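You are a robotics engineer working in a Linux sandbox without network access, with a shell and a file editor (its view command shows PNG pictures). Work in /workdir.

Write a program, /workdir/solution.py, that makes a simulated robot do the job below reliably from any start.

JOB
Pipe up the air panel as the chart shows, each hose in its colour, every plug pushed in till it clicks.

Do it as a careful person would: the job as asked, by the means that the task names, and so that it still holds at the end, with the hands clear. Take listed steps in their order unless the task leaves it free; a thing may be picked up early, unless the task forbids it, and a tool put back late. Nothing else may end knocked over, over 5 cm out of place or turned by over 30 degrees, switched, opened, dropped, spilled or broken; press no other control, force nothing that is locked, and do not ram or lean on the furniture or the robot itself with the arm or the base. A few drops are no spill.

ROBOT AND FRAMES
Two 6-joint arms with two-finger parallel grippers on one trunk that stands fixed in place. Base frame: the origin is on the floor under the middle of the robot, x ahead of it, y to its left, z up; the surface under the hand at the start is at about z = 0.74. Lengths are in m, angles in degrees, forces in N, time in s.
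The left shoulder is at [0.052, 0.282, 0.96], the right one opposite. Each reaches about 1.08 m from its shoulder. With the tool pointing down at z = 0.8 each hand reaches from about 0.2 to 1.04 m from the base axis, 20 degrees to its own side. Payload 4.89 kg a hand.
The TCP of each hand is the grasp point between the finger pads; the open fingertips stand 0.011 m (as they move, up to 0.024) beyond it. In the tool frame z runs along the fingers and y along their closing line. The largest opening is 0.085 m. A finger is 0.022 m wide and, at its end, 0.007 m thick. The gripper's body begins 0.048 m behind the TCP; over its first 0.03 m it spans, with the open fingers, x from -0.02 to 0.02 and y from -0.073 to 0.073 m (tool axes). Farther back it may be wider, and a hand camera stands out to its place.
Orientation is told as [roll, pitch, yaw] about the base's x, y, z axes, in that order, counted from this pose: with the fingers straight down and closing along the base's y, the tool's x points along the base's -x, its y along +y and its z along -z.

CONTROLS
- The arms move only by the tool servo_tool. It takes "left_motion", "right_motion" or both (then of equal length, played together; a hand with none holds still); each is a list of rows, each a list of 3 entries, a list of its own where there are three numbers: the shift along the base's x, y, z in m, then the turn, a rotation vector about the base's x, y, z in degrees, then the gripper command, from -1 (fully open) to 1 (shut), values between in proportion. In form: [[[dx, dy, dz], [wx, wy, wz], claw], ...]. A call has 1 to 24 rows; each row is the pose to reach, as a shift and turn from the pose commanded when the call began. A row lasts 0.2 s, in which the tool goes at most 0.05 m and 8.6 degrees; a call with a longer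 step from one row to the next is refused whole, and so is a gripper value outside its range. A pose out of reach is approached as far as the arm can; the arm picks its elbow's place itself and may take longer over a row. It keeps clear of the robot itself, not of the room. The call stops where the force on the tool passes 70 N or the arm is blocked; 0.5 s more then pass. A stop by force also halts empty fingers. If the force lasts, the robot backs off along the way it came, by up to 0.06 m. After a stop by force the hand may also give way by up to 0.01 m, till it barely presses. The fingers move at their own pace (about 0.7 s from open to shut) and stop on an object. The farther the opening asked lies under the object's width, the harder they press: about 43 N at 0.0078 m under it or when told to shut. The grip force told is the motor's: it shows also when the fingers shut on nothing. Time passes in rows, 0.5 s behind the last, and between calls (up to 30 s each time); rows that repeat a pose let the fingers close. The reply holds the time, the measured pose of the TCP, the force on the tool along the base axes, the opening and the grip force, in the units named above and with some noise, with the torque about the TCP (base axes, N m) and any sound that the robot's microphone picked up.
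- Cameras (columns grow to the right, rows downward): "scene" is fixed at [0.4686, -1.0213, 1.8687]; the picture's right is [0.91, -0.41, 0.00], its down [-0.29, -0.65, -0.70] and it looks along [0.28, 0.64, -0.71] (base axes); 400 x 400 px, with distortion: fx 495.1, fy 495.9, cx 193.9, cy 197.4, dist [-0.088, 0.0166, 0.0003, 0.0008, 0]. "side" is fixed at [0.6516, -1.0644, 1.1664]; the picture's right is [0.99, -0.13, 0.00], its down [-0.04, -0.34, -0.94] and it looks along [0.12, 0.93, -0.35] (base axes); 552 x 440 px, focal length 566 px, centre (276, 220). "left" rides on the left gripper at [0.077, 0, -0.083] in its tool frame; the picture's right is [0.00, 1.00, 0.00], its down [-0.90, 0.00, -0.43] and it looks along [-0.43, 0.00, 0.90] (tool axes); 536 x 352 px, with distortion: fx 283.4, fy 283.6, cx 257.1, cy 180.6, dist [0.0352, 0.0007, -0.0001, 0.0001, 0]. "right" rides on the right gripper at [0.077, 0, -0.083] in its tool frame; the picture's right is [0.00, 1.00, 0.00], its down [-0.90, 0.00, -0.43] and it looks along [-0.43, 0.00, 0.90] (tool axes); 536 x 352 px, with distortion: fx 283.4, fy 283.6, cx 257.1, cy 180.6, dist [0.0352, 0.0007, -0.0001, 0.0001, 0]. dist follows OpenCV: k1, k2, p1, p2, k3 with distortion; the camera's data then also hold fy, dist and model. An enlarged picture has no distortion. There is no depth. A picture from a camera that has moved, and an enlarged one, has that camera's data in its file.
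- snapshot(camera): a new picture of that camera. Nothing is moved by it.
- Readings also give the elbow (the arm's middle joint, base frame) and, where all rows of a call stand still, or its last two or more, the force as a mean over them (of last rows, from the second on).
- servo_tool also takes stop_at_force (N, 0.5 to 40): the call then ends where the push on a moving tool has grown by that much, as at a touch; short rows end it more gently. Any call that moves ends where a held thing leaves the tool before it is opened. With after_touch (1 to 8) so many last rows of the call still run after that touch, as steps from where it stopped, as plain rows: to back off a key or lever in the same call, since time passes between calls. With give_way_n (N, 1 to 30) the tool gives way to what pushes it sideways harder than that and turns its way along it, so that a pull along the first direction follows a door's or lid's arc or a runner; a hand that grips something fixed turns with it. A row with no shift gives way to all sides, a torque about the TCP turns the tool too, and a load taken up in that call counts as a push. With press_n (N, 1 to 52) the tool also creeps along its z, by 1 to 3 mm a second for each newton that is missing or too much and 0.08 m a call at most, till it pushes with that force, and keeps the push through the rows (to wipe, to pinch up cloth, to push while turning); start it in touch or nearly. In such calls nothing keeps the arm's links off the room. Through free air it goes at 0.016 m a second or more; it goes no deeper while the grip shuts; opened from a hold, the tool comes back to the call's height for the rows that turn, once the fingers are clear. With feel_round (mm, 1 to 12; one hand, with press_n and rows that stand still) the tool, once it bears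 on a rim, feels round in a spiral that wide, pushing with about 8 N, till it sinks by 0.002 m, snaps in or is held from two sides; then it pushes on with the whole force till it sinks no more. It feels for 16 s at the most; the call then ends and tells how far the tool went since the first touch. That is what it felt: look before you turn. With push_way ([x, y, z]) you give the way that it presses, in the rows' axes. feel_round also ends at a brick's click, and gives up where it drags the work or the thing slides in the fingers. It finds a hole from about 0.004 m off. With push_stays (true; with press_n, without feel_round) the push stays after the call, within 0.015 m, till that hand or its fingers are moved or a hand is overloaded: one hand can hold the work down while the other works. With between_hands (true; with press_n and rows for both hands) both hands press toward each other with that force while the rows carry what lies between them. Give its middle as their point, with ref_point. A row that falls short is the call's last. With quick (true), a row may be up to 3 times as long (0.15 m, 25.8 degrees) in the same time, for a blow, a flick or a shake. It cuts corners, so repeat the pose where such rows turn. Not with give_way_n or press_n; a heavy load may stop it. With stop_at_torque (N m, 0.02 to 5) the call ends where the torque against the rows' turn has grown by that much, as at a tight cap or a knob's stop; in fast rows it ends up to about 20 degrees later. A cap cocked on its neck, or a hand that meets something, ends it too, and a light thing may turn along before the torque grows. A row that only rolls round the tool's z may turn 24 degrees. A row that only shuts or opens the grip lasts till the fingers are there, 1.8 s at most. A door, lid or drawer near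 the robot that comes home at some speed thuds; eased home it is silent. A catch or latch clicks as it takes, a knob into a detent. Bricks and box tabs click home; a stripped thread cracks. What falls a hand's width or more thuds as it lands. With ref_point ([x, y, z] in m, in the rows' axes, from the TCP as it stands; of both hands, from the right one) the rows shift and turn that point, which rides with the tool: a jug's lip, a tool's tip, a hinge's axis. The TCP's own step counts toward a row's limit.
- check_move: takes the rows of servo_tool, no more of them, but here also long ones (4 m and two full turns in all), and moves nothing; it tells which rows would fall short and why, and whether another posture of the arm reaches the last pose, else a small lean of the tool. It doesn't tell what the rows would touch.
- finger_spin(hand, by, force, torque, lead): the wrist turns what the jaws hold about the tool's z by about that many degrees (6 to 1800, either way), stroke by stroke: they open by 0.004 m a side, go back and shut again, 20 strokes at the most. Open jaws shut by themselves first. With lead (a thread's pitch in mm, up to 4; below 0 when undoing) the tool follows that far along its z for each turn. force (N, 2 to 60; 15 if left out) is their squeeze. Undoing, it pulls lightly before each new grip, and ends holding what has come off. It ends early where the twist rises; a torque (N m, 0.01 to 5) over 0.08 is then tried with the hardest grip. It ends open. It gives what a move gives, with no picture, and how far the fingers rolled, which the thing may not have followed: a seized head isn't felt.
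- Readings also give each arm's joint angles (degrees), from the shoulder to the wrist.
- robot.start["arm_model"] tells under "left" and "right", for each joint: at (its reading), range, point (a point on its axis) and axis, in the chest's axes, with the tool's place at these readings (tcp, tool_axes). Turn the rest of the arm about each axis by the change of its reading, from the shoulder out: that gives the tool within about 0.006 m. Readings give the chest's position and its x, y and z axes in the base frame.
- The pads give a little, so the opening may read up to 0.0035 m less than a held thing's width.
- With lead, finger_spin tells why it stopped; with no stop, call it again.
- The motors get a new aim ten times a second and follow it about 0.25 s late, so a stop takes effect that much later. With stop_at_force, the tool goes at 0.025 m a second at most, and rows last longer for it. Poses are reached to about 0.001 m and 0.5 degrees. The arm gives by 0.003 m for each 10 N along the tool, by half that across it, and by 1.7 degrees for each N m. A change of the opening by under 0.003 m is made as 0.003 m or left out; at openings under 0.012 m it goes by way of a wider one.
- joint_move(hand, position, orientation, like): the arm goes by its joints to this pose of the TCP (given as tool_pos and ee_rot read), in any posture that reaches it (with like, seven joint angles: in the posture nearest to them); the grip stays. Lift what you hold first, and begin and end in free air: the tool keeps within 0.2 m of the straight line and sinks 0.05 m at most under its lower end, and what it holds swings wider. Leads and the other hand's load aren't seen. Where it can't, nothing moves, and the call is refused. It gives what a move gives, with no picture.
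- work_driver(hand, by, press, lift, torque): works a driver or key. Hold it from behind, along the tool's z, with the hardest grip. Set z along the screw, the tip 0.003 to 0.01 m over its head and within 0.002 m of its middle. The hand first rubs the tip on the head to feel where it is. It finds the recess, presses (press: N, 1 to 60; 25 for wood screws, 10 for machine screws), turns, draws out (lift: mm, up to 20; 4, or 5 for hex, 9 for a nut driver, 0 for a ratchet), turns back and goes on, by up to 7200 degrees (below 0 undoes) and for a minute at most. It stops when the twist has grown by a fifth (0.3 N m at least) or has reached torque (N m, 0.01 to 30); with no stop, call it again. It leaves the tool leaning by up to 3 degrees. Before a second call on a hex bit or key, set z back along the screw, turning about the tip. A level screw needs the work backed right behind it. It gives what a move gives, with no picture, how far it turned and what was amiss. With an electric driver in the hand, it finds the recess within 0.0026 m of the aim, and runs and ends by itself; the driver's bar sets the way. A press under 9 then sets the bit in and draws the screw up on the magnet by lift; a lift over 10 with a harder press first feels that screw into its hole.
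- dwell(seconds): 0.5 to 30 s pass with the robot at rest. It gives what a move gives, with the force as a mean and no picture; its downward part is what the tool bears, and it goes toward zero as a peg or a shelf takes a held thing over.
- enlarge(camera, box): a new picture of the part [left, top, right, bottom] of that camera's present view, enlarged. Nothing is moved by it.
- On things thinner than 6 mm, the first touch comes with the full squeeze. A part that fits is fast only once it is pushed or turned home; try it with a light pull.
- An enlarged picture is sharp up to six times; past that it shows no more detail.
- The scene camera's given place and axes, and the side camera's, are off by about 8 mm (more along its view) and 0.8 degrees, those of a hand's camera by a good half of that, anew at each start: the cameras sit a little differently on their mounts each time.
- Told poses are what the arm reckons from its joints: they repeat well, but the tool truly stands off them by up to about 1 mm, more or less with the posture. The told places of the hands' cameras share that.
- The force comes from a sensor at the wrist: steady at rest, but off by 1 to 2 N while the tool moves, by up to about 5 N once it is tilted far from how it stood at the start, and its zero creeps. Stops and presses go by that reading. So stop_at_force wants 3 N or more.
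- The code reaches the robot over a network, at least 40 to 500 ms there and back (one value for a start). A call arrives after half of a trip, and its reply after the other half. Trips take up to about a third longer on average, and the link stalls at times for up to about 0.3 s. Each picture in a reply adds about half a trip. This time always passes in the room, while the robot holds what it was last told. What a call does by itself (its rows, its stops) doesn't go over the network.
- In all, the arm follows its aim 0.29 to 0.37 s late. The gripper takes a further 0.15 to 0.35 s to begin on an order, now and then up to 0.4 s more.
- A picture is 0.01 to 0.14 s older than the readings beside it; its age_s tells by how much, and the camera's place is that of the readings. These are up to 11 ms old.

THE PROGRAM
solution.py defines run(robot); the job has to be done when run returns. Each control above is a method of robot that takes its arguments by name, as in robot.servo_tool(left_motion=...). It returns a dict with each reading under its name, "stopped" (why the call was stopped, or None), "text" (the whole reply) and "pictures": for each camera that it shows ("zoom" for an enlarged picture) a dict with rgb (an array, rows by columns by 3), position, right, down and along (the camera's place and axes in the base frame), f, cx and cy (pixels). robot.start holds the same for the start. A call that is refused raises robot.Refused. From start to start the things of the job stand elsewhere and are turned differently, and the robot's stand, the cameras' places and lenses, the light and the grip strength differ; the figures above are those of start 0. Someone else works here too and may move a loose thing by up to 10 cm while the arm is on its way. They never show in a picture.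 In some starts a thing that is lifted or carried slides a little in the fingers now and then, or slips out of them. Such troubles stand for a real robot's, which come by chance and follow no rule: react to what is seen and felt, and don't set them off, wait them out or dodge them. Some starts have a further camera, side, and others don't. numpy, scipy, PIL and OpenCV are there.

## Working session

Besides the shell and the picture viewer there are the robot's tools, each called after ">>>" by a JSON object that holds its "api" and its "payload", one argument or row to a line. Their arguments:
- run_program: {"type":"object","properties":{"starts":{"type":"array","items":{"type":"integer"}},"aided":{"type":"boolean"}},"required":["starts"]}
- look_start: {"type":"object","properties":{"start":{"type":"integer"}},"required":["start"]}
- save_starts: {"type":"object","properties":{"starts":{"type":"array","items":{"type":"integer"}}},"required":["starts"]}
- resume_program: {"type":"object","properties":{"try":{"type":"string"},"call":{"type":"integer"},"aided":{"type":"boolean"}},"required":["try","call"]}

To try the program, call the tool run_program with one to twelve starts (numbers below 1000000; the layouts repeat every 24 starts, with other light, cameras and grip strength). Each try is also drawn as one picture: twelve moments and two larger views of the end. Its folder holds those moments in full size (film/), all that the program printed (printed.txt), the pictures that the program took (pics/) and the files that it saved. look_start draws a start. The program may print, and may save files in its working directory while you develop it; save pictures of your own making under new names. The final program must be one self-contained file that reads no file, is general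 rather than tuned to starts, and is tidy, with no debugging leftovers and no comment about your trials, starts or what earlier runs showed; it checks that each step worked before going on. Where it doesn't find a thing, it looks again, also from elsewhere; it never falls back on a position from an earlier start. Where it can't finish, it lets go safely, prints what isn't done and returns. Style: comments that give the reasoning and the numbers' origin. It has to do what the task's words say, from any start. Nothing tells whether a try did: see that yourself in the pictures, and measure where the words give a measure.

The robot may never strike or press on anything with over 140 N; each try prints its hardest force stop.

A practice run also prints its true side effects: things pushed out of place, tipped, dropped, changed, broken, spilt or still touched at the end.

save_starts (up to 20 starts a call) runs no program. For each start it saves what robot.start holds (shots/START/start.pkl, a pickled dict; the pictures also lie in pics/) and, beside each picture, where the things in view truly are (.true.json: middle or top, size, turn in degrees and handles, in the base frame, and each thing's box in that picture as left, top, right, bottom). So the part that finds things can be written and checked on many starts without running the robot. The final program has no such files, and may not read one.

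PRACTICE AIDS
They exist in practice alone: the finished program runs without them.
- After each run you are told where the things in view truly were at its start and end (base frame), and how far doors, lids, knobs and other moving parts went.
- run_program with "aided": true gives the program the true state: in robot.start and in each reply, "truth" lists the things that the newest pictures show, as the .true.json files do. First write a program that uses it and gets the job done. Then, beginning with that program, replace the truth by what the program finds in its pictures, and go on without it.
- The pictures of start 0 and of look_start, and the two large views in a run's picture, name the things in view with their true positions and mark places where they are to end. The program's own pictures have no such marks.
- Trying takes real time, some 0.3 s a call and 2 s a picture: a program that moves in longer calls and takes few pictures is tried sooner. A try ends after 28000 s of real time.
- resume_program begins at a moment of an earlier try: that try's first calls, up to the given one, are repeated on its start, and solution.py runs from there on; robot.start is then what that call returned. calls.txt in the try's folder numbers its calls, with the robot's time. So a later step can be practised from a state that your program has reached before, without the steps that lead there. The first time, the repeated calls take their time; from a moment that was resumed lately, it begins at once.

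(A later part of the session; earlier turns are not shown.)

```bash
cd /workdir && cat src/p1.py src/p3.py
```

```text
"""Pipe up the air panel as its chart shows.

Each arm serves the half of the panel on its own side. A plug is taken from the bench with the
hand slanted along it, so that a quarter turn stands it stem down with the hose clear of the
palm. While the first plug of a hose goes to its port, the other end is trailed out beside the
panel, where it can be taken in the same way. Everything is found with the hand cameras, which
are first calibrated on the panel's own ports. A plug counts as done once it has clicked and is
seen to sit flush; after a slip or a miss the work goes on from a fresh look.

Lengths are in m, angles in degrees, forces in N, all in the base frame unless said otherwise.
"""
import itertools
from contextlib import suppress

import cv2
import numpy as np
from scipy.optimize import least_squares
from scipy.spatial.transform import Rotation
import pickle  #DBG

# ---------------------------------------------------------------------------------------------
# The parts, as measured from enlarged pictures
# ---------------------------------------------------------------------------------------------

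BENCH_Z = 0.74      # given with the job; only a first guess, the ports give the true height
PORT_H = 0.054      # top of a port's blue ring over the bench
RING_R = 0.0085
RING_H = 0.003
PLATE_H = 0.006

# Panel frame: origin on the bench midway between the two AIR ports, u away from the robot,
# v to its left. Side +1 is the pusher half (left), -1 the gate half (right).
PORTS = {(side, name): (u, side * v) for side in (1, -1) for name, u, v in (
    ("AIR", 0, 0.023), ("P", 0, 0.107), ("A", 0, 0.150), ("B", 0, 0.193),
    ("OUT", 0.105, 0.085), ("IN", 0.105, 0.220 if side > 0 else 0.180))}
PLATE = (-0.055, 0.155, -0.31, 0.31)
BENCH_HALF = 0.65   # from the panel's middle to the bench's ends
# What stands on the plate, as boxes: u from, u to, v from, v to, height over the bench.
BRIGHT_FIXTURES = [
    (0.100, 0.141, -0.008, 0.008, 0.032),       # brass inlet
    (0.079, 0.131, 0.260, 0.272, 0.040),        # yellow plates on the cylinders' rods
    (0.079, 0.131, -0.232, -0.220, 0.040),
]
FIXTURES = BRIGHT_FIXTURES + [
    (-0.020, 0.020, -0.042, 0.042, 0.036),      # AIR block
    (0.020, 0.100, -0.022, 0.022, 0.046),       # regulator
    (0.052, 0.088, -0.018, 0.018, 0.058),       # its gauge
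    (-0.015, 0.015, 0.090, 0.258, 0.042),       # valves with their coils and buttons
    (-0.015, 0.015, -0.258, -0.090, 0.042),
    (0.087, 0.123, 0.070, 0.262, 0.036),        # cylinders with their rods
    (0.087, 0.123, -0.222, -0.070, 0.036),
]

# A plug is a hexagonal body with a steel stem in front and a ferrule for the hose behind.
# Its "centre" is the body's, its "axis" points to the stem's tip.
BODY_HALF = 0.012
BODY_R = 0.0075     # to a corner
BODY_FLAT = 0.0065  # to a flat
CHAMFER = 0.001     # round its back end
TIP = 0.024         # centre to the stem's tip
TAIL = 0.022        # centre to where the hose leaves the ferrule
# The turned parts, as radius against place along the axis.
STEM = [(0.0140, 0.00285), (0.0185, 0.00285), (0.0229, 0.00285), (TIP, 0.0018)]
FERRULE = [(-0.0130, 0.0047), (-0.0188, 0.0042), (-TAIL, 0.0027)]
HOSE_LEN = 0.285
HOSE_R = 0.002

# Hue ranges of the three plastics. The ports' rings are a paler blue within the same range.
HUES = {"blue": (198, 248), "green": (118, 184), "orange": (8, 38)}

UP = np.array([0.0, 0.0, 1.0])


class Setback(Exception):
    """A step did not work out; the state has to be looked at again before going on."""


# ---------------------------------------------------------------------------------------------
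# Geometry
# ---------------------------------------------------------------------------------------------

def unit(v):
    v = np.asarray(v, float)
    return v / np.maximum(np.linalg.norm(v, axis=-1, keepdims=True), 1e-12)


def dist(a, b):
    return np.linalg.norm(np.asarray(a) - np.asarray(b), axis=-1)


def turn(axis, angle):
    return Rotation.from_rotvec(unit(axis) * np.radians(angle)).as_matrix()


def turn_between(start, end):
    """Rotation vector, in degrees, that takes orientation start to end."""
    return Rotation.from_matrix(end @ start.T).as_rotvec(degrees=True)


def angle_between(a, b):
    return np.degrees(np.arccos(np.clip(unit(a) @ unit(b), -1, 1)))


def level(azimuth):
    """The level unit vector at this angle from the base's x."""
    return np.array([np.cos(np.radians(azimuth)), np.sin(np.radians(azimuth)), 0.0])


def azimuth_of(v):
    return np.degrees(np.arctan2(v[1], v[0]))


def frame(z, x):
    """Orientation with this z axis and its x axis as near to x as can be."""
    z = unit(z)
    x = unit(x - z * (x @ z))
    return np.stack([x, np.cross(z, x), z], 1)


def slanted(azimuth, tilt):
    """Tool leaning by tilt from straight down toward azimuth, its closing line level.

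    With a positive tilt the camera hangs under the hand, with a negative one it rides on top.
    """
    c, s = np.cos(np.radians(tilt)), np.sin(np.radians(tilt))
    return frame(level(azimuth) * s - UP * c, -level(azimuth) * c - UP * s)


def blend(start, end, t):
    """The pose at fraction t of the straight way between two poses (position, orientation)."""
    part = Rotation.from_rotvec(turn_between(start[1], end[1]) * t, degrees=True).as_matrix()
    return start[0] + (end[0] - start[0]) * t, part @ start[1]


class Linkage:
    """Kinematics of one arm, sized from the robot's own arm model.

    The left arm mirrors the right one, so both are worked out as a right arm. The wrist is kept
    in the posture that it starts in, which is the one that reaches farthest.
    """

    def __init__(self, start, name):
        model = start["arm_model"][name]
        used = [0, 1, 3, 4, 5, 6]   # the model's third joint is a dummy
        self.mirror = np.diag([1.0, -1.0 if name == "left" else 1.0, 1.0])
        point = np.array(model["point"])[used] @ self.mirror
        axis = np.array(model["axis"])[used] @ self.mirror
        across = axis[1] * np.sign(axis[1, 1])

        def span(a, b):
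            return np.linalg.norm((b - a) - across * ((b - a) @ across))

        self.base = point[0] + np.array(start["chest position"]) @ self.mirror
        self.upper, self.fore = span(point[0], point[2]), span(point[2], point[3])
        self.offset = (point[4] - point[0]) @ across
        self.knuckle = abs((point[5] - point[4]) @ axis[4])
        self.hand = abs((np.array(model["tcp"]) @ self.mirror - point[4]) @ axis[5])
        self.low, self.high = np.array(model["range"])[used].T
        self.foot = self.base @ self.mirror

    def forward(self, joints):
        """For rows of joint angles: TCPs, orientations, and points along forearm and wrist."""
        q = np.radians(np.atleast_2d(joints)).T[:, :, None]
        out = np.cos(q[0]) * [1, 0, 0] + np.sin(q[0]) * [0, 1, 0]
        side = np.cross(UP, out)
        elbow = self.base + self.upper * (np.sin(q[1]) * out + np.cos(q[1]) * UP)
        wrist = elbow + self.fore * (np.sin(q[1] + q[2]) * out + np.cos(q[1] + q[2]) * UP)
        dip = q[1] + q[2] - q[3]
        link = np.cos(dip) * out - np.sin(dip) * UP
        z = side * np.cos(q[4]) - (np.sin(dip) * out + np.cos(dip) * UP) * np.sin(q[4])
        x = -link * np.cos(q[5]) - np.cross(z, link) * np.sin(q[5])
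        bend = wrist + self.offset * side
        tcp = bend + self.knuckle * link + self.hand * z
        limb = [elbow + (wrist - elbow) * t for t in (0.4, 0.6, 0.8)]
        limb += [wrist - 0.02 * side, (wrist + bend) / 2, bend - 0.02 * link, bend + 0.04 * link]
        axes = np.stack([x, np.cross(z, x), z], 2)
        return tcp @ self.mirror, self.mirror @ axes @ self.mirror, np.stack(limb, 1) @ self.mirror

    def inverse(self, pose, spare=0.0):
        """Joint angles for a pose, or None. spare keeps that many degrees more off the limits."""
        p, axes = self.mirror @ pose[0], self.mirror @ pose[1] @ self.mirror
        x, z = axes[:, 0], axes[:, 2]
        w = p - self.hand * z - self.base
        radius = np.hypot(w[0], w[1])
        if radius < 2 * self.offset:
            return None
        swing = np.arctan2(w[1], w[0]) - np.arcsin(self.offset / radius)
        out = np.array([np.cos(swing), np.sin(swing), 0.0])
        side = np.array([-out[1], out[0], 0.0])
        if abs(z @ side) > 0.95:    # near where two wrist axes line up and the joints race
            return None
        dip = np.arctan2(-z @ out, -z[2])
        link = np.cos(dip) * out - np.sin(dip) * UP
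        w = w - self.knuckle * link
        ahead, high = w @ out, w[2]
        cos = (ahead**2 + high**2 - self.upper**2 - self.fore**2) / (2 * self.upper * self.fore)
        if abs(cos) > 1:
            return None
        elbow = np.arccos(cos)
        lift = np.arctan2(ahead, high) - np.arctan2(self.fore * np.sin(elbow),
                                                    self.upper + self.fore * cos)
        q = np.degrees([swing, lift, elbow, lift + elbow - dip, np.arccos(z @ side),
                        np.arctan2(-x @ np.cross(z, link), -x @ link)])
        # A nearly straight elbow leaves no reach for corrections, so it gets the widest berth.
        margin = np.array([2, 2, 6, 2, 2, 2]) + spare * np.array([1, 1, 2, 1, 1, 1])
        return q if np.all(q > self.low + margin) and np.all(q < self.high - 2 - spare) else None


class View:
    """A picture with its camera. fix is the mount's error: shift and turn in camera axes."""

    def __init__(self, picture, fix=None):
        self.picture = picture
        self.rgb = np.asarray(picture["rgb"])
        self.position = np.array(picture["position"], float)
        self.axes = frame(unit(picture["along"]), np.array(picture["right"], float))
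        if fix is not None:
            self.position = self.position + self.axes @ fix[:3]
            self.axes = self.axes @ Rotation.from_rotvec(fix[3:]).as_matrix()
        self.focal = np.array([picture["f"], picture.get("fy", picture["f"])], float)
        # The camera's data count from the picture's corner, array indices from a pixel's middle.
        self.centre = np.array([picture["cx"], picture["cy"]], float) - 0.5
        self.lens = np.array(picture.get("dist", np.zeros(5)), float)
        self.size = np.array(self.rgb.shape[1::-1])
        self.tints = {}
        self.hidden = {colour: False for colour in HUES}

    def distort(self, xy):
        k1, k2, p1, p2, k3 = self.lens
        x, y = xy[..., 0], xy[..., 1]
        r = np.minimum(x * x + y * y, 2.0)  # the lens model only holds within the picture
        gain = 1 + r * (k1 + r * (k2 + r * k3))
        return np.stack([x * gain + 2 * p1 * x * y + p2 * (r + 2 * x * x),
                         y * gain + p1 * (r + 2 * y * y) + 2 * p2 * x * y], -1)

    def project(self, points):
        local = (np.asarray(points) - self.position) @ self.axes
        xy = local[..., :2] / np.maximum(local[..., 2:], 1e-3)
        return self.centre + self.focal * self.distort(xy)

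    def ray(self, pixels):
        seen = (np.asarray(pixels, float) - self.centre) / self.focal
        xy = seen
        for _ in range(8):
            xy = xy + seen - self.distort(xy)
        return unit(xy @ self.axes[:, :2].T + self.axes[:, 2])

    def at_height(self, pixels, z):
        """Where the pixels' rays meet the level z; far away for rays that do not point down."""
        ray = self.ray(pixels)
        return self.position + ray * ((z - self.position[2]) / np.minimum(ray[..., 2:], -0.02))

    def scale(self, points):
        """Pixels per metre at these points."""
        return self.focal[0] / np.maximum((np.asarray(points) - self.position) @ self.axes[:, 2], 1e-3)

    def shows(self, points, border=2):
        pixels = self.project(points)
        return np.all((pixels > border) & (pixels < self.size - 1 - border), axis=-1)

    def tint(self, colour, allow_glare=True):
        """Per pixel, how strongly it has this colour: 0 for grey or another hue, about 0.7 for
        the plastic, in sun or shade alike."""
        if (colour, allow_glare) not in self.tints:
            rgb = cv2.GaussianBlur(self.rgb.astype(np.float32), (0, 0), 0.7)
            hue = cv2.cvtColor(rgb, cv2.COLOR_RGB2HSV)[..., 0]
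            top = rgb.max(2)
            # Near the top of the camera's range a colour pales to about half, and its hue
            # drifts by some 10 degrees.
            glare = np.clip((top - 200) / 45, 0, 1) * allow_glare
            low, high = HUES[colour]
            gate = np.clip((np.minimum(hue - low, high - hue) + 11 * glare) / 6 + 0.5, 0, 1)
            purity = (top - rgb.min(2)) / (top + 18)    # 18 mutes dark grain
            self.tints[colour, allow_glare] = gate * np.minimum(purity * (1 + 0.7 * glare), 0.8)
        return self.tints[colour, allow_glare]

    def blueness(self):
        return cv2.GaussianBlur(self.rgb[..., 2].astype(np.float32) - self.rgb[..., 0], (0, 0), 0.7)

    def loose(self, colour):
        """The tint, less the parts that are marked as showing something else of that colour."""
        return self.tint(colour) * ~np.asarray(self.hidden[colour])

    def mask(self, colour):
        # Grey things under a colour cast stay below 0.25, plastic in glare above 0.4.
        return (self.loose(colour) > 0.34).astype(np.uint8)


# ---------------------------------------------------------------------------------------------
# One arm: its moves, its fingers and its camera
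# ---------------------------------------------------------------------------------------------

class Arm:
    ROW_SHIFT, ROW_TURN = 0.048, 8.2    # just under what one row may do
    FULL_OPENING = 0.085

    def __init__(self, robot, name):
        self.robot, self.name = robot, name
        self.side = 1 if name == "left" else -1
        self.linkage = Linkage(robot.start, name)
        self.reading = robot.start
        self.aim = self.pose()
        self.opening = self.FULL_OPENING
        self.fix = np.zeros(6)
        self.grips = 0      # how often the fingers were worked, that is, something was handled
        self.lens = robot.start["pictures"][name]
        told, (p, axes) = View(self.lens), self.pose()
        self.mount = axes.T @ (told.position - p), axes.T @ told.axes

    def pose(self):
        rolled = Rotation.from_euler("xyz", self.reading[self.name + "_ee_rot"], degrees=True)
        return np.array(self.reading[self.name + "_tool_pos"]), rolled.as_matrix() @ slanted(0, 0)

    def joints(self):
        return np.delete(self.reading[self.name + "_joint angles"], 2)

    def width(self):
        return self.reading[self.name + "_width"]

    def force(self):
        return np.array(self.reading.get(self.name + "_mean force", self.reading[self.name + "_force"]))

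    def heard(self):
        return str(self.reading.get("heard", ""))

    def call(self, control, **arguments):
        try:
            return getattr(self.robot, control)(**arguments)
        except self.robot.Refused as refusal:
            raise Setback(f"{control} was refused: {refusal}") from refusal

    def servo(self, poses, **options):
        """One call of servo_tool through these poses; tells why it stopped, or None."""
        claw = float(np.clip(1 - 2 * self.opening / self.FULL_OPENING, -1, 1))
        rows = [[(p - self.aim[0]).tolist(), turn_between(self.aim[1], axes).tolist(), claw]
                for p, axes in poses]
        self.reading = self.call("servo_tool", **{self.name + "_motion": rows}, **options)
        stopped = self.reading["stopped"]
        # Rows count from the pose last commanded, which a stop or a press sets to where the tool is.
        self.aim = self.pose() if stopped or "press_n" in options else poses[-1]
        log(self, len(rows), options)  #DBG
        return stopped

    def follow(self, way, pace=1.0, **options):
        """Go through the poses of a way, cut into rows; tells why it stopped, or None."""
        def length(a, b):
            return max(dist(a[0], b[0]) / self.ROW_SHIFT,
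                       np.linalg.norm(turn_between(a[1], b[1])) / self.ROW_TURN) / pace

        way = [self.aim] + list(way)
        marks = np.cumsum([0] + [length(a, b) + 1e-6 for a, b in zip(way, way[1:])])
        poses = []
        for at in np.linspace(0, marks[-1], int(marks[-1]) + 2)[1:]:
            k = min(np.searchsorted(marks, at), len(way) - 1)
            poses.append(blend(way[k - 1], way[k], (at - marks[k - 1]) / (marks[k] - marks[k - 1])))
        for part in np.array_split(np.arange(len(poses)), (len(poses) + 23) // 24):
            stopped = self.servo([poses[k] for k in part], **options)
            if stopped:
                return stopped
        return None

    def go(self, way, pace=1.0):
        """Like follow, for a way that should be free: any stop is a setback."""
        stopped = self.follow(way, pace)
        if stopped:
            raise Setback(f"the {self.name} arm was stopped: {stopped}")
        if dist(self.pose()[0], self.aim[0]) > 0.0025:
            self.aim = self.pose()

    def grip(self, opening):
        self.opening = opening
        self.grips += 1
        self.servo([self.aim])

    def wait(self, seconds):
        self.call("dwell", seconds=seconds)

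    def camera(self, pose=None):
        """A view without a new picture: where the camera is, or would be at this pose."""
        p, axes = pose or self.pose()
        right, down, along = (axes @ self.mount[1]).T
        told = dict(self.lens, position=p + axes @ self.mount[0], right=right, down=down, along=along)
        return View(told, self.fix)

    def facing(self, axes, target, distance):
        """The pose with these axes that has the target in the part of the picture that is free
        of fingers, 14 degrees above its middle."""
        sight = self.mount[1] @ [0, -np.sin(np.radians(14)), np.cos(np.radians(14))]
        return target - axes @ (self.mount[0] + sight * distance), axes

    def look(self, points, border=0.0):
        """An enlarged picture that holds these points with a border round them."""
        camera = self.camera()
        points = np.atleast_2d(points)
        pixels, pad = camera.project(points), border * camera.scale(points)[:, None]
        low, high = (pixels - pad).min(0), (pixels + pad).max(0)
        low, high = np.clip(low, 0, camera.size), np.clip(high, 0, camera.size)
        # The box gets the picture's shape; past six times an enlargement shows no more.
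        half = camera.size * np.clip(np.max((high - low) / camera.size), 1 / 6, 1) / 2
        middle = np.clip((low + high) / 2, half, camera.size - half)
        box = np.concatenate([middle - half, middle + half]).round().astype(int).tolist()
        reply = self.call("enlarge", camera=self.name, box=box)
        view = View(reply["pictures"]["zoom"], self.fix)
        keep(self, view, reply)  #DBG
        return view

    def snapshot(self):
        reply = self.call("snapshot", camera=self.name)
        view = View(reply["pictures"][self.name], self.fix)
        keep(self, view, reply)  #DBG
        return view
```

```bash
cd /workdir && cat src/p4.py; cat t33.py build.sh mh.sh mont.py edit.py; cat src/res.py src/dbg.py
```

```text
# ---------------------------------------------------------------------------------------------
# Keeping clear of things, and choosing a grasp
# ---------------------------------------------------------------------------------------------

PAD_HALF = 0.011    # half a finger's width, given with the robot
PAD_END = 0.024     # how far the nearly shut fingertips stand beyond the TCP, likewise
PAD_THICK = 0.007
ARCH_H = 0.21       # how high a fitted hose may stand over the bench
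AWKWARD = 7         # on best_grasp's scale of costs


def hand_spheres(opening):
    """Spheres (x, y, z, radius; tool axes) that fill the hand, sized from pictures of it."""
    def link(start, end, count, half_width):
        return [(x, y, z, 0.007) for y, z in np.linspace(start, end, count)
                for x in (0.007 - half_width, half_width - 0.007)]

    half = opening / 2
    # Each finger hangs on two links, which swing back by 13 mm as it opens from 25 mm to the full.
    back = 0.013 * np.clip((opening - 0.025) / 0.06, 0, 1)
    joint, knuckle = (half + 0.026, -0.027 - back), (0.060, -0.070 - 1.3 * back)
    finger = [(x, half + PAD_THICK / 2, z - back, 0.004) for x in (-0.007, 0.007)
              for z in (0.020, 0.012, 0.004, -0.004)]
    finger += link((half + 0.0075, -back), (half + 0.016, -0.017 - back), 3, 0.0135)
    finger += link(joint, knuckle, 5, 0.0135)
    finger += link((half + 0.008, -0.021 - back), (0.013, -0.065), 4, 0.0195)
    finger += [(0, 0.040, -0.085, 0.020)]
    body = [(0, 0, z, 0.042) for z in (-0.10, -0.13, -0.16)] + [(0, 0, z, 0.05) for z in (-0.19, -0.24)]
    camera = [(0.084, 0, -0.098, 0.024), (0.055, 0, -0.120, 0.015), (-0.043, 0, -0.106, 0.022)]
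    return np.concatenate([finger, np.array(finger) * [1, -1, 1, 1], body, camera])


def box_gap(points, low, high):
    """Distance from points to boxes; below 0 inside."""
    out = np.maximum(low - points, points - high)
    return np.linalg.norm(np.maximum(out, 0), axis=-1) + np.minimum(out.max(-1), 0)


class Room:
    """What is known of the bench: the panel, the chart, and which ports hold which colour."""
    # Bench and plate count as this much lower, so that fingertips that just touch them have as
    # much clearance as is asked of everything else.
    SINK = 0.004

    def __init__(self):
        self.panel = self.chart = None
        self.filled = {}

    def gap(self, points, but=None):
        """Distance from each point to the nearest hard thing, leaving out the port but."""
        if self.panel is None:
            return points[..., 2] - BENCH_Z - ARCH_H
        local = self.panel.local(points)
        boxes = np.array(FIXTURES + [PLATE + (PLATE_H - self.SINK,)])
        low = np.column_stack([boxes[:, 0], boxes[:, 2], -np.ones(len(boxes))])
        gaps = [local[..., 2] + self.SINK, box_gap(local[..., None, :], low, boxes[:, [1, 3, 4]]).min(-1)]
        for key, place in PORTS.items():
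            if key != but:
                top = PORT_H + (BODY_HALF + TAIL if key in self.filled else 0)
                polar = np.stack([dist(local[..., :2], place), local[..., 2]], -1)
                gaps.append(box_gap(polar, -1, np.array([RING_R + 0.001, top])))
        if self.chart:
            # The board, with 0.15 behind it for its prop.
            half = Chart.WIDTH / 2
            gaps.append(box_gap((points - self.chart.origin) @ self.chart.axes,
                                np.array([0, -half, 0]), np.array([0.15, half, Chart.HEIGHT])))
        return np.min(gaps, axis=0)

    def arch_gap(self, points):
        """Distance from each point to the space that the fitted hoses may take up.

        An arch leans by up to 0.045, and one that stands on the front row alone may sag back as
        far as the second row. The hand may brush one, but must not get in under it and lift.
        """
        gaps = [np.ones(points.shape[:-1])]
        for a, b in itertools.combinations(self.filled, 2):
            if a[0] == b[0] and self.filled[a] == self.filled[b]:
                low, high = np.sort([PORTS[a], PORTS[b]], axis=0) + [[-0.03, -0.045], [0.045, 0.045]]
                gaps.append(box_gap(self.panel.local(points), np.append(low, -1),
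                                    np.array([max(high[0], 0.11), high[1], ARCH_H])))
        return np.min(gaps, axis=0)

    def clearance(self, arm, joints, opening, but=None):
        """For rows of joint angles, how near the arm and its hand come to anything hard, and how
        near to the fitted hoses."""
        tcp, axes, limb = arm.linkage.forward(joints)
        spheres = hand_spheres(opening)
        centres = np.concatenate([tcp[:, None] + spheres[:, :3] @ axes.transpose(0, 2, 1), limb], 1)
        radii = np.append(spheres[:, 3], [0.05] * limb.shape[1])
        return (self.gap(centres, but) - radii).min(1), (self.arch_gap(centres) - radii).min(1)

    def room_at(self, arm, pose, opening, spare=0.0, but=None):
        """The two clearances at a pose; -1 if the arm can't get there."""
        joints = arm.linkage.inverse(pose, spare)
        return -np.ones(2) if joints is None else np.ravel(self.clearance(arm, joints, opening, but))

    def veiled(self, view):
        return hide_fixed(view, self.panel, self.chart, self.filled)


def between_pads(plug, width):
    """A plug (in tool axes) as jaws of this width must hold it: square to their closing line,
    and across its flats (13 mm) or its corners (15 mm)."""
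    axis, closing = unit(plug.axis * [1, 0, 1]), np.array([0.0, 1.0, 0.0])
    axes = np.stack([axis, closing, np.cross(axis, closing)], 1) @ turn([1, 0, 0], 30 * (width < 0.0141))
    return Plug(plug.colour, plug.centre * [1, 0, 1], axes)


class Grasp:
    """A way to take a loose plug from its two sides.

    twist is the hand's azimuth from the way the hose leaves, and tilt the hand's as for a level
    plug. With little twist and the hand leaning back over the hose by about 45 degrees, the plug
    can go straight to its port. Any other grasp only serves to shift it. A plug that lies askew
    is turned by the closing jaws. play is the room beside each pad, and over keeps the
    fingertips higher.
    """

    def __init__(self, plug, floor, twist, tilt, play, over):
        self.twist, self.tilt = twist, tilt  #DBG
        skew = np.radians(abs((twist + 90) % 180 - 90))
        self.opening = 2 * (BODY_R * np.cos(skew) + BODY_HALF * np.sin(skew) + play)
        self.direct = abs(twist) <= 20 and tilt <= -32 and not over
        self.azimuth = azimuth_of(-plug.axis) + twist
        axes = slanted(self.azimuth, tilt)
        # The fingertips' lowest part goes beside the body's middle, 6 mm under its axis. For
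        # plugging in it goes 4 mm farther back, so that no finger reaches past the body.
        heel = axes @ [PAD_HALF * np.clip(tilt / 45, -1, 1), 0, PAD_END]
        p = 0.004 * self.direct * level(self.azimuth) - heel
        p[2] = over - 0.006 - self.lowest(axes)
        pitch = turn(np.cross(UP, plug.axis), plug.pitch())
        p, axes = plug.centre + pitch @ p, pitch @ axes
        p[2] = max(p[2], floor + 0.0005 - self.lowest(axes))
        self.pose, self.up = (p, axes), pitch @ UP

    @staticmethod
    def lowest(axes):
        return min((axes @ [x, 0, PAD_END])[2] for x in (-PAD_HALF, PAD_HALF))

    def backed(self, distance):
        return self.pose[0] + distance * self.up, self.pose[1]

    def caught(self, clutter, margin):
        """How many of these points the fingers would come down on or sweep up."""
        x, y, z = ((clutter - self.pose[0]) @ self.pose[1]).T
        return np.sum((np.abs(x) < PAD_HALF + margin) & (z < PAD_END + margin)
                      & (np.abs(y) < self.opening / 2 + PAD_THICK + margin))


def clutter_round(plug, plugs, hoses):
    """Points on top of whatever else lies near a plug."""
    points = [np.zeros((0, 3))]
    for colour, hose in hoses.items():
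        along, aside, _ = ((hose - plug.centre) @ plug.axes).T
        own = (np.abs(aside) < 0.013) & (along < 0.02) & (colour == plug.colour)
        points.append(hose[~own] + UP * HOSE_R)
    shape = [[x, y, 0.003] for x in np.linspace(-BODY_HALF, BODY_HALF, 7) for y in (-BODY_R, 0, BODY_R)]
    shape += [[x, 0, 0.003] for x in (-TAIL, -0.017, 0.018, TIP)]
    for other in plugs:
        if other.colour != plug.colour or dist(other.centre, plug.centre) > 0.013:
            points.append(Plug.lying(other.colour, other.centre, azimuth_of(other.axis)).at(shape))
    points = np.concatenate(points)
    return points[dist(points, plug.centre) < 0.06]


def best_grasp(arm, room, plug, clutter):
    """The cheapest grasp of a plug that the arm can make, and its cost; (inf, None) if none.

    Shifting a plug first costs 3; grazing a neighbour costs less than that, catching it more.
    A grasp that costs over AWKWARD is likely to go wrong.
    """
    # The fingertips come down a little behind the middle, which may be on the plate's edge.
    options, floor = [], room.panel.floor([plug.centre, plug.centre - 0.008 * plug.axis]).max()
    for twist, tilt, play, over in itertools.product(
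            [t + flip for t in (0, 10, -10, 20, -20, 32, -32, 45, -45) for flip in (0, 180)],
            (-45, -40, -33, -20, 0, 15, 30), (0.005, 0.0025), (0, 2 * HOSE_R)):
        # Fingertips that stay over a neighbour hose only grip well if they stand upright.
        if not over or tilt == 0:
            grasp = Grasp(plug, floor, twist, tilt, play, over)
            skew = abs((twist + 90) % 180 - 90)
            # At 45 degrees a body may jam corner to corner, or shoot out of the jaws.
            cost = 0.04 * skew + 2.2 * (skew > 40) + 0.5 * (play < 0.004) + 1.5 * (over > 0)
            cost += 0.06 * (tilt + 45) if grasp.direct else 3 + 0.01 * abs(tilt + 10)
            options.append((cost, grasp))
    best = np.inf, None
    for cost, grasp in sorted(options, key=lambda option: option[0]):
        if cost >= best[0]:
            break
        gap, arch_gap = np.minimum(*(room.room_at(arm, grasp.backed(d), grasp.opening, 1) for d in (0, 0.03)))
        if gap > 0.003:
            cost += 100 * max(-0.025 - arch_gap, 0)
            hit, near = grasp.caught(clutter, 0), grasp.caught(clutter, 0.0015)
            cost += 4 * min(hit / 3, 1) + 0.1 * hit + 0.7 * min(near / 3, 1)
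            cost += 0.5 * (arm.linkage.inverse(grasp.pose, 4) is None)
            best = min(best, (cost, grasp), key=lambda option: option[0])
    return best
# collect trace sets of final-build runs
import json,pickle,os,itertools,numpy as np,cv2,importlib.util
sp=importlib.util.spec_from_file_location('S','final_026.py'); S=importlib.util.module_from_spec(sp); sp.loader.exec_module(S)
def loader(run):
    d='runs/'+run+'/pics/'
    fs=sorted([f[:-4] for f in os.listdir(d) if f.endswith('.png') and not f.startswith('000')],key=lambda f:int(f.split('_')[0]))
    def pic(n):
        j=json.load(open(d+n+'.json')); j['rgb']=cv2.imread(d+n+'.png')[...,::-1].copy(); return j
    return fs,pic
def cal(run,name):
    fs,pic=loader(run)
    i=[k for k,f in enumerate(fs) if f.endswith(name)][0]
    views=[S.View(pic(n)) for n in fs[i:i+5]]
    panel=S.find_panel(views[0]); fix=np.zeros(6)
    for within in (0.012,0.003):
        s=[]
        for v,key in itertools.product([S.View(v.picture,fix) for v in views],S.PORTS):
            m=None if (name=='left' and key[0]<0) else S.find_mouth(v,panel.port(key),within)
            if m is not None: s.append((v.picture,key,v.project(m)))
        fix,panel,miss=S.calibrate(s,panel)
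    return fix,panel
if __name__=='__main__':
    out=[]
    for run,name,port,colour,ns in (('025_start242','left','A','green',[299]),('025_start250','left','P','blue',[269]),('025_start256','left','P','blue',[271]),('025_start257','left','A','green',[322]),('025_start263','left','B','orange',[372]),('026_start245','left','A','green',[310]),('026_start246','left','A','green',[306]),('026_start247','right','A','green',[177]),('026_start262','left','P','blue',[290,467,719,1530])):
        fix,panel=cal(run,name); fs,pic=loader(run)
        for n in ns:
            i=fs.index(f'{n}_zoom')
            out.append(dict(name=f'{run[-3:]} {n}',pics=[pic(f) for f in fs[i:i+3]],fix=fix,origin=panel.origin,yaw=panel.yaw,key=(1 if name=='left' else -1,port),colour=colour))
    pickle.dump(out,open('tmp/traces.pkl','wb'))
#!/bin/sh
# ./build.sh [extra part]  -> solution.py with logging;  ./build.sh final -> stripped
cd /workdir/src
P=$(ls p[0-9].py)
if [ "$1" = final ]; then cat $P | grep -v '#DBG' > ../solution.py; else cat $P dbg.py $1 > ../solution.py; fi
#!/bin/sh
# mh.sh : body on stdin -> solution.py with harness h262
cd /workdir; (cat src/h262.py; cat) > src/e1.py; ./build.sh e1.py
import sys, cv2, numpy as np
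def mont(files, cols, scale=1.0, out='tmp/m.png', labels=None):
    ims=[]
    for i,f in enumerate(files):
        im=cv2.imread(f) if isinstance(f,str) else f
        if im is None: im=np.zeros((100,100,3),np.uint8)
        if scale!=1: im=cv2.resize(im,None,fx=scale,fy=scale,interpolation=cv2.INTER_CUBIC if scale>1 else cv2.INTER_AREA)
        im=im.copy()
        if labels: cv2.putText(im,str(labels[i]),(3,14),0,0.5,(0,255,255),1)
        ims.append(im)
    h=max(i.shape[0] for i in ims); w=max(i.shape[1] for i in ims)
    rows=(len(ims)+cols-1)//cols
    M=np.zeros((rows*h,cols*w,3),np.uint8)
    for k,i in enumerate(ims):
        M[(k//cols)*h:(k//cols)*h+i.shape[0],(k%cols)*w:(k%cols)*w+i.shape[1]]=i
    cv2.imwrite(out,M)
if __name__=='__main__':
    mont(sys.argv[4:],int(sys.argv[2]),float(sys.argv[3]),sys.argv[1],labels=[f.split('/')[-1] for f in sys.argv[4:]])
def sub(f,old,new,count=1):
    s=open('src/'+f).read()
    assert s.count(old)>=1,(f,old)
    assert count!=1 or s.count(old)==1,('many',f,old)
    open('src/'+f,'w').write(s.replace(old,new))
def between(f,a,b,new):
    s=open('src/'+f).read(); i=s.index(a); j=s.index(b,i) if b else len(s)
    open('src/'+f,'w').write(s[:i]+new+s[j:])


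def restore(robot, run_name, picture):
    """Rebuild the program's state at a kept picture of an earlier run."""
    import os
    d = f'/workdir/runs/{run_name}/'
    now = robot.start
    first = pickle.load(open(f'/workdir/shots/{run_name.split("start")[1]}/start.pkl', 'rb'))
    class R:
        def __getattr__(self, n): return first if n == 'start' else getattr(robot, n)
    room = Room()
    F = {n: Fitter(Arm(R(), n), room) for n in ('right', 'left')}
    k = pickle.load(open(d + f'k{picture:03d}.pkl', 'rb'))
    D = []
    with open(d + 'dump.pkl', 'rb') as f:
        while True:
            try: D.append(pickle.load(f))
            except EOFError: break
    fit = F[k['arm']]
    for f in F.values():
        f.arm.reading = now; f.arm.aim = f.arm.pose(); f.arm.opening = 0 if f.arm.width() < 0.017 else f.arm.width()
    fit.arm.fix = k['fix']
    for x in D:
        if x['n'] > picture: break
        if x['kind'] == 'cal': room.panel = F[x['arm']].panel = Panel(x['origin'], x['yaw'])
        if x['kind'] == 'chart': room.chart = Chart(x['origin'], x['yaw'])
        if x['kind'] == 'measure' and fit.arm.opening == 0:
            fit.held = Plug(*x['plug']).carried(pickle.load(open(d + f"k{x['n']:03d}.pkl", 'rb'))['pose'], HOME)
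    return fit, F


_N = [0]
TAG = ['']
_T = [0.0]
np.set_printoptions(precision=4, suppress=True, linewidth=200)
def note(*a):
    with open('log.txt', 'a') as f: print(f'[{_T[0]:.1f}]', *a, file=f)
def log(arm, n, options):
    r = arm.reading; _T[0] = r['time']
    note(f"   {arm.name[0]} n={n} {options or ''} p={r[arm.name+'_tool_pos']} q={np.round(arm.joints()).astype(int).tolist()} F={arm.force().round(1).tolist()} w={arm.width()} {r.get('heard','')} {(r['stopped'] or '')[:160]}")
def keep(arm, view, reply):
    _N[0] += 1
    view.n = _N[0]
    pickle.dump(dict(picture=view.picture, fix=arm.fix, pose=arm.pose(), arm=arm.name, tag=TAG[0], width=arm.width(), mount=arm.mount, time=arm.reading['time'], truth=reply.get('truth')), open(f"k{_N[0]:03d}.pkl", "wb"))
    note(f"   pic k{_N[0]:03d} {TAG[0]}")
def dump(**k):
    with open('dump.pkl', 'ab') as f: pickle.dump(dict(k, n=_N[0], time=_T[0]), f)
def pl(p): return p.colour, p.centre, p.axes
def watch_side(arm, tag):
    TAG[0] = tag
    cam = 'scene'
    v = View(arm.robot.start['pictures'][cam]); c = v.project(arm.pose()[0] * [1, 1, 0] + [0, 0, .85]); h = 65
    c = np.clip(c, h, v.size - h)
    r = arm.robot.enlarge(camera=cam, box=[int(x) for x in (*(c - h), *(c + h))]); keep(arm, View(r['pictures']['zoom']), r)
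```

```bash
cd /workdir && cat src/p2.py | head -330
```

```text
# ---------------------------------------------------------------------------------------------
# Finding the panel, and calibrating a hand camera on it
# ---------------------------------------------------------------------------------------------

def sample(image, pixels):
    """An image's values at any array of pixel positions; 0 outside it."""
    flat = np.clip(pixels, -9, 9999).reshape(-1, 2).astype(np.float32)
    block = np.resize(flat, (len(flat) // 256 + 1, 256, 2))     # remap wants a picture's shape
    values = cv2.remap(image, block, None, cv2.INTER_LINEAR).reshape(-1, *image.shape[2:])
    return values[:len(flat)].reshape(pixels.shape[:-1] + image.shape[2:])


def circle(count):
    angles = np.arange(count) * 2 * np.pi / count
    return np.stack([np.cos(angles), np.sin(angles), 0 * angles], 1)


class Panel:
    """Where the panel stands: its origin on the bench and its yaw."""

    def __init__(self, origin, yaw):
        self.origin, self.yaw = np.array(origin, float), yaw
        self.axes = turn(UP, yaw)
        self.bench = self.origin[2]

    def at(self, u, v, height=0.0):
        return self.origin + self.axes @ [u, v, height]

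    def local(self, points):
        return (np.asarray(points) - self.origin) @ self.axes

    def port(self, key):
        """The middle of a port's mouth."""
        return self.at(*PORTS[key], PORT_H)

    def floor(self, points):
        """Height of what a loose thing rests on at these points: the plate or the bench."""
        u, v, _ = np.moveaxis(self.local(points), -1, 0)
        on_plate = (u > PLATE[0]) & (u < PLATE[1]) & (v > PLATE[2]) & (v < PLATE[3])
        return self.bench + PLATE_H * on_plate


def find_panel(view):
    """The panel from the pattern of its rings, or None if too few of them show."""
    corners = view.at_height(view.size * np.array([[0, 0], [0, 1], [1, 0], [1, 1]]), BENCH_Z + PORT_H)
    low, high = np.clip([corners.min(0), corners.max(0)], [0.2, -1, 0], [1.2, 1, 1])
    x, y = np.meshgrid(np.arange(low[0], high[0], 0.001), np.arange(low[1], high[1], 0.001), indexing="ij")
    grid = np.stack([x, y, np.full_like(x, BENCH_Z + PORT_H)], -1)
    blue = sample(view.blueness(), view.project(grid))
    # On this millimetre plan a ring is blue all round at 5 mm from its middle, and not at 15 mm.
    ring, beyond = (np.sort([np.roll(blue, np.round(r * d[:2]).astype(int), (0, 1))
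                             for d in circle(12)], axis=0) for r in (5, 15))
    score = cv2.GaussianBlur(ring[2] - beyond[-2], (0, 0), 1.5)
    peaks = (score > 12) & (score == cv2.dilate(score, np.ones((21, 21))))
    rings = grid[peaks][np.argsort(-score[peaks])[:20]] @ [1, 1j, 0]
    ports = np.array(list(PORTS.values())) @ [1, 1j]
    best, most = None, 5
    for a, b in itertools.combinations(rings, 2):
        for p, q in itertools.permutations(ports, 2):
            # The uncalibrated camera may misjudge sizes by 5 %; the panel faces the robot.
            spin = (b - a) / (q - p)
            if abs(q - p) > 0.08 and abs(abs(spin) - 1) < 0.06 and spin.real > 0.5:
                origin = (a + b - (p + q) * spin) / 2
                gaps = np.abs(origin + ports[:, None] * spin - rings).min(1)
                hits = np.clip(1.2 - gaps / 0.008, 0, 1).sum()
                if hits > most:
                    best = Panel([origin.real, origin.imag, BENCH_Z], np.angle(spin, deg=True))
                    most = hits
    return best


def find_mouth(view, guess, within):
    """The middle of the port's mouth that lies within so far of guess, or None if it is hidden.

    It goes by the ring's inner edge, 4.1 mm from the middle, where white turns blue. That edge
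    lies flat in the ring's top, so unlike the outline it is a true circle from any side.
    """
    if not view.shows(guess, RING_R * view.scale(guess)):
        return None
    blue = view.blueness()
    spokes = circle(24)
    steps = np.arange(-within, within + 1e-6, 0.0005)
    tries = guess + np.array([[dx, dy, 0] for dx in steps for dy in steps])
    inner, outer = (sample(blue, view.project(tries[:, None] + r * spokes)) for r in (0.0028, 0.0057))
    contrast = np.quantile(outer - inner, 0.3, axis=1)
    if contrast.max() < 20:
        return None
    middle = tries[contrast.argmax()]
    radii = np.linspace(0.0024, 0.0060, 37)
    for _ in range(3):
        profile = sample(blue, view.project(middle + spokes[:, None] * radii[:, None]))
        rise = np.clip(np.diff(profile), 0, None) ** 2 + 1e-9
        edge = rise @ (radii[1:] + radii[:-1]) / 2 / rise.sum(1)
        clear = profile[:, -5:].mean(1) - profile[:, :5].mean(1) > 0.5 * contrast.max()
        if clear.sum() < 17:
            return None
        terms = (spokes + UP)[clear]
        fit = np.linalg.lstsq(terms, edge[clear], rcond=None)[0]
        middle = middle + fit * [1, 1, 0]
    round_enough = np.std(terms @ fit - edge[clear]) < 0.0003 and abs(fit[2] - 0.0041) < 0.0007
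    return middle if round_enough else None


def calibrate(sightings, panel):
    """Fit the camera mount's error and the panel's place to sightings (picture, port, pixel).

    Returns the mount's fix, the panel, and the typical miss in m.
    """
    def misses(x):
        fitted = Panel(x[6:9], x[9])
        views = {id(picture): View(picture, x[:6]) for picture, _, _ in sightings}
        return np.array([(views[id(picture)].project(fitted.port(key)) - pixel)
                         / views[id(picture)].scale(fitted.port(key)) for picture, key, pixel in sightings])

    def residuals(x):
        # Told poses are true to a few tenths of a millimetre; mounts to 5 mm and half a degree.
        return np.concatenate([misses(x).ravel() / 0.0003, x[:3] / 0.005, x[3:6] / 0.009])

    first = np.concatenate([np.zeros(6), panel.origin, [panel.yaw]])
    x = least_squares(residuals, first, loss="soft_l1", f_scale=2, x_scale=[0.001] * 9 + [0.1]).x
    return x[:6], Panel(x[6:9], x[9]), np.median(np.linalg.norm(misses(x), axis=1))


# ---------------------------------------------------------------------------------------------
# Reading the chart
# ---------------------------------------------------------------------------------------------

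class Chart:
    """Where the chart stands: the middle of its lower edge and its yaw.

    It is an A3 board that leans back, and shows the panel from above with the front edge down.
    """
    WIDTH, HEIGHT, LEAN = 0.424, 0.303, 30
    # Each port's dot on the board: off it, to the left of the middle, up from the lower edge.
    DOTS = np.array([[0, 0.731 * v, 0.099 + 1.045 * u] for u, v in PORTS.values()])

    def __init__(self, origin, yaw):
        self.origin, self.yaw = np.array(origin, float), yaw
        self.axes = turn(UP, yaw) @ turn([0, 1, 0], self.LEAN)

    def at(self, points):
        return self.origin + np.asarray(points) @ self.axes.T

    def outline(self):
        half = self.WIDTH / 2
        return self.at([[0, -half, 0], [0, half, 0], [0, half, self.HEIGHT], [0, -half, self.HEIGHT]])


def coloured_lines(view):
    """Each thin coloured stroke in the picture: its colour and the pixels of its two ends."""
    lines = []
    for colour in HUES:
        # Taking off the local ground keeps a colour cast on the paper from counting.
        tint = view.tint(colour, allow_glare=False)
        stroke = cv2.morphologyEx(tint, cv2.MORPH_TOPHAT, np.ones((17, 17))) > 0.17
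        for contour in cv2.findContours(stroke.astype(np.uint8), cv2.RETR_EXTERNAL, cv2.CHAIN_APPROX_NONE)[0]:
            hull = cv2.convexHull(contour)[:, 0].astype(float)
            spans = dist(hull[:, None], hull)
            if spans.max() > 0.035 * view.focal[0] and cv2.contourArea(contour) > 8:
                lines.append((colour, hull[list(np.unravel_index(spans.argmax(), spans.shape))]))
    return lines


def read_chart(view, bench):
    """The chart and its list of (colour, port, port); None unless every port has its line."""
    lines = coloured_lines(view)
    if len(lines) < len(PORTS) // 2:
        return None
    ends = np.concatenate([pixels for _, pixels in lines])
    canvas = np.ones(view.rgb.shape[:2], np.uint8)
    canvas[ends[:, 1].astype(int), ends[:, 0].astype(int)] = 0
    nearness = np.clip(1 - cv2.distanceTransform(canvas, cv2.DIST_L2, 3) / (0.035 * view.focal[0]), 0, 1)
    places = np.array([[x, y, bench] for x in np.arange(0.8, 1.45, 0.012)
                       for y in np.arange(-0.6, 0.6, 0.012)])
    guesses = []
    for yaw in range(-45, 46, 5):
        score = sample(nearness, view.project(places[:, None] + Chart([0, 0, 0], yaw).at(Chart.DOTS))).sum(1)
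        guesses.append((score.max(), *places[score.argmax(), :2], yaw))

    def misses(x):
        """From each dot to each end of a line, in m on the board."""
        dots = Chart([x[0], x[1], bench], x[2]).at(Chart.DOTS)
        return (view.project(dots)[:, None] - ends) / view.scale(dots)[:, None, None]

    def residuals(x):
        offsets = misses(x)
        return offsets[np.arange(len(offsets)), np.linalg.norm(offsets, axis=2).argmin(1)].ravel()

    x = least_squares(residuals, max(guesses)[1:], loss="soft_l1", f_scale=0.004, x_scale=[0.01, 0.01, 3]).x
    gaps = np.linalg.norm(misses(x), axis=2).T.reshape(len(lines), 2, -1)
    keys = list(PORTS)
    # Dots are 31 mm apart at the least, so an end within 13 mm of one is beyond doubt.
    wiring = [(colour, *(keys[k] for k in gap.argmin(1)))
              for (colour, _), gap in zip(lines, gaps) if gap.min(1).max() < 0.013]
    if sorted(key for _, *pair in wiring for key in pair) != sorted(keys):
        return None
    return Chart([x[0], x[1], bench], x[2]), wiring


# ---------------------------------------------------------------------------------------------
# Finding and measuring plugs
# ---------------------------------------------------------------------------------------------

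class Plug:
    """A plug's pose. The columns of axes run to the stem's tip, to a corner and to a flat."""
    RIM = BODY_R * circle(6)[:, [2, 0, 1]]
    FRONT = RIM + [BODY_HALF, 0, 0]
    SHOULDER = RIM - [BODY_HALF - CHAMFER, 0, 0]
    BACK = RIM * (1 - CHAMFER / BODY_R) - [BODY_HALF, 0, 0]
    CORNERS = np.concatenate([FRONT, SHOULDER, BACK])

    def __init__(self, colour, centre, axes):
        self.colour, self.centre, self.axes = colour, np.array(centre, float), axes
        self.axis = axes[:, 0]
        self.doubt = 0      # of a sighting: 2 about the way it points, up to 9 that it is a plug

    @classmethod
    def lying(cls, colour, centre, azimuth):
        return cls(colour, centre, turn(UP, azimuth))

    def at(self, points):
        return self.centre + np.asarray(points) @ self.axes.T

    def tip(self):
        return self.centre + TIP * self.axis

    def nudged(self, change):
        """Shifted along and turned about its own axes by these six numbers."""
        spin = Rotation.from_rotvec(change[3:], degrees=True).as_matrix()
        return Plug(self.colour, self.at(change[:3]), self.axes @ spin)

    def carried(self, start, end):
        """Where it gets to in a hand that goes from pose start to pose end."""
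        spin = end[1] @ start[1].T
        return Plug(self.colour, end[0] + spin @ (self.centre - start[0]), spin @ self.axes)

    def edges(self, eye, held):
        """The edges that show from eye, in its own axes, as pieces of about 6 mm.

        The body's outline is left out for a held plug, since it sinks into the pads there.
        """
        eye = (eye - self.centre) @ self.axes
        facing = unit(self.RIM + np.roll(self.RIM, -1, 0)) @ eye > BODY_FLAT + 0.15 * np.linalg.norm(eye)
        pieces = []
        for k in range(6):
            if (facing[k] and facing[k - 1]) or ((facing[k] or facing[k - 1]) and not held):
                pieces += [self.RIM[k] + [[x, 0, 0], [x + 0.007, 0, 0]] for x in (-0.010, -0.003, 0.004)]
            if facing[k]:
                pieces += [np.array([[0.9, 0.1], [0.1, 0.9]]) @ ring[[k, (k + 1) % 6]]
                           for ring in (self.FRONT, self.SHOULDER, self.BACK)]
        toward = unit(eye * [0, 1, 1])
        aside = np.cross([1, 0, 0], toward)
        for profile in (STEM, FERRULE):
            for sign in (1, -1):
                flank = [[x, 0, 0] + sign * r * aside for x, r in profile]
                pieces += list(zip(flank, flank[1:]))
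            # The two ends lie on the axis, deeper than the body's faces, so they tell the pitch
            # best and count twice.
            x, r = profile[-1]
            nearer = 1 if x < 0 else np.sign(x - eye[0])
            pieces += [[x, 0, 0] + 0.9 * r * (nearer * toward + np.outer(span, aside))
                       for span in ((-0.6, 0), (0, 0.6))]
        return np.array(pieces)

    def pitch(self):
        """How far the stem points below level."""
        return np.degrees(np.arcsin(-self.axis[2]))

    def flipped(self):
        return self.nudged([0, 0, 0, 0, 0, 180])


def covered(view, points, border=0.0):
    """The part of the picture that the hull of these points covers, with a border in m."""
    canvas = np.zeros(view.rgb.shape[:2], np.uint8)
    pixels = np.clip(view.project(points), -3000, 3000)
    hull = cv2.convexHull(pixels.round().astype(np.int32))
    cv2.fillConvexPoly(canvas, hull, 1)
    if border:
        thickness = np.clip(2 * border * np.median(view.scale(points)), 1, 250)
        cv2.polylines(canvas, [hull], True, 1, int(thickness))
    return canvas > 0


def silhouette(view, plug, within):
    """The corners of the patch of a plug's colour that lies within so far of where it is
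    thought to be, or None if there is no such patch."""
    corners = plug.at(plug.CORNERS)
    patch = view.mask(plug.colour) * covered(view, corners, within)
    disc = cv2.getStructuringElement(cv2.MORPH_ELLIPSE, (int(0.0035 * view.scale(plug.centre)) * 2 + 1,) * 2)
    # Opening wipes out hoses; growing the rest back gives the body its corners again.
    core = cv2.morphologyEx(cv2.morphologyEx(patch, cv2.MORPH_CLOSE, np.ones((3, 3))), cv2.MORPH_OPEN, disc)
    count, labels = cv2.connectedComponents(core)
    if count < 2:
        return None
    inside = np.bincount(labels[covered(view, corners, 0.002)], minlength=count)[1:]
    # A hose that lies across the body cuts its patch in two.
    own = (inside == inside.max()) | (inside > 0.8 * np.bincount(labels.ravel())[1:])
    body = cv2.dilate(np.append(0, own).astype(np.uint8)[labels], disc[::2, ::2]) * patch
    return cv2.convexHull(cv2.findNonZero(body))[:, 0]


def fit_outline(views, plug, spread, within):
    """Fit a plug to its silhouettes in one or more views.

    spread tells how far each of the six numbers of Plug.nudged may be off. Returns the plug and
    the typical miss in m, which is infinite if a view has no such patch.
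    """
    hulls = [silhouette(view, plug, within) for view in views]
    if any(hull is None for hull in hulls):
        return plug, np.inf
    ways = circle(32)[:, :2].T
    extents = [(hull @ ways).max(0) for hull in hulls]
    scale = views[0].scale(plug.centre)

    def misses(x):
        # The seventh number is how far blur has swollen the patch.
        corners = plug.nudged(x[:6] * spread).at(plug.CORNERS)
        return np.ravel([(view.project(corners) @ ways).max(0) + x[6] - extent
                         for view, extent in zip(views, extents)]) / scale

    noise = 0.0003 + 0.5 / scale
    x = least_squares(lambda x: np.concatenate([np.arcsinh(misses(x) / noise), x]), np.zeros(7)).x
    return plug.nudged(x[:6] * spread), np.mean(np.abs(misses(x)))


def hose_behind(view, plug):
    """How much more hose shows behind the ferrule than beyond the stem: about 0.6 if the plug
```

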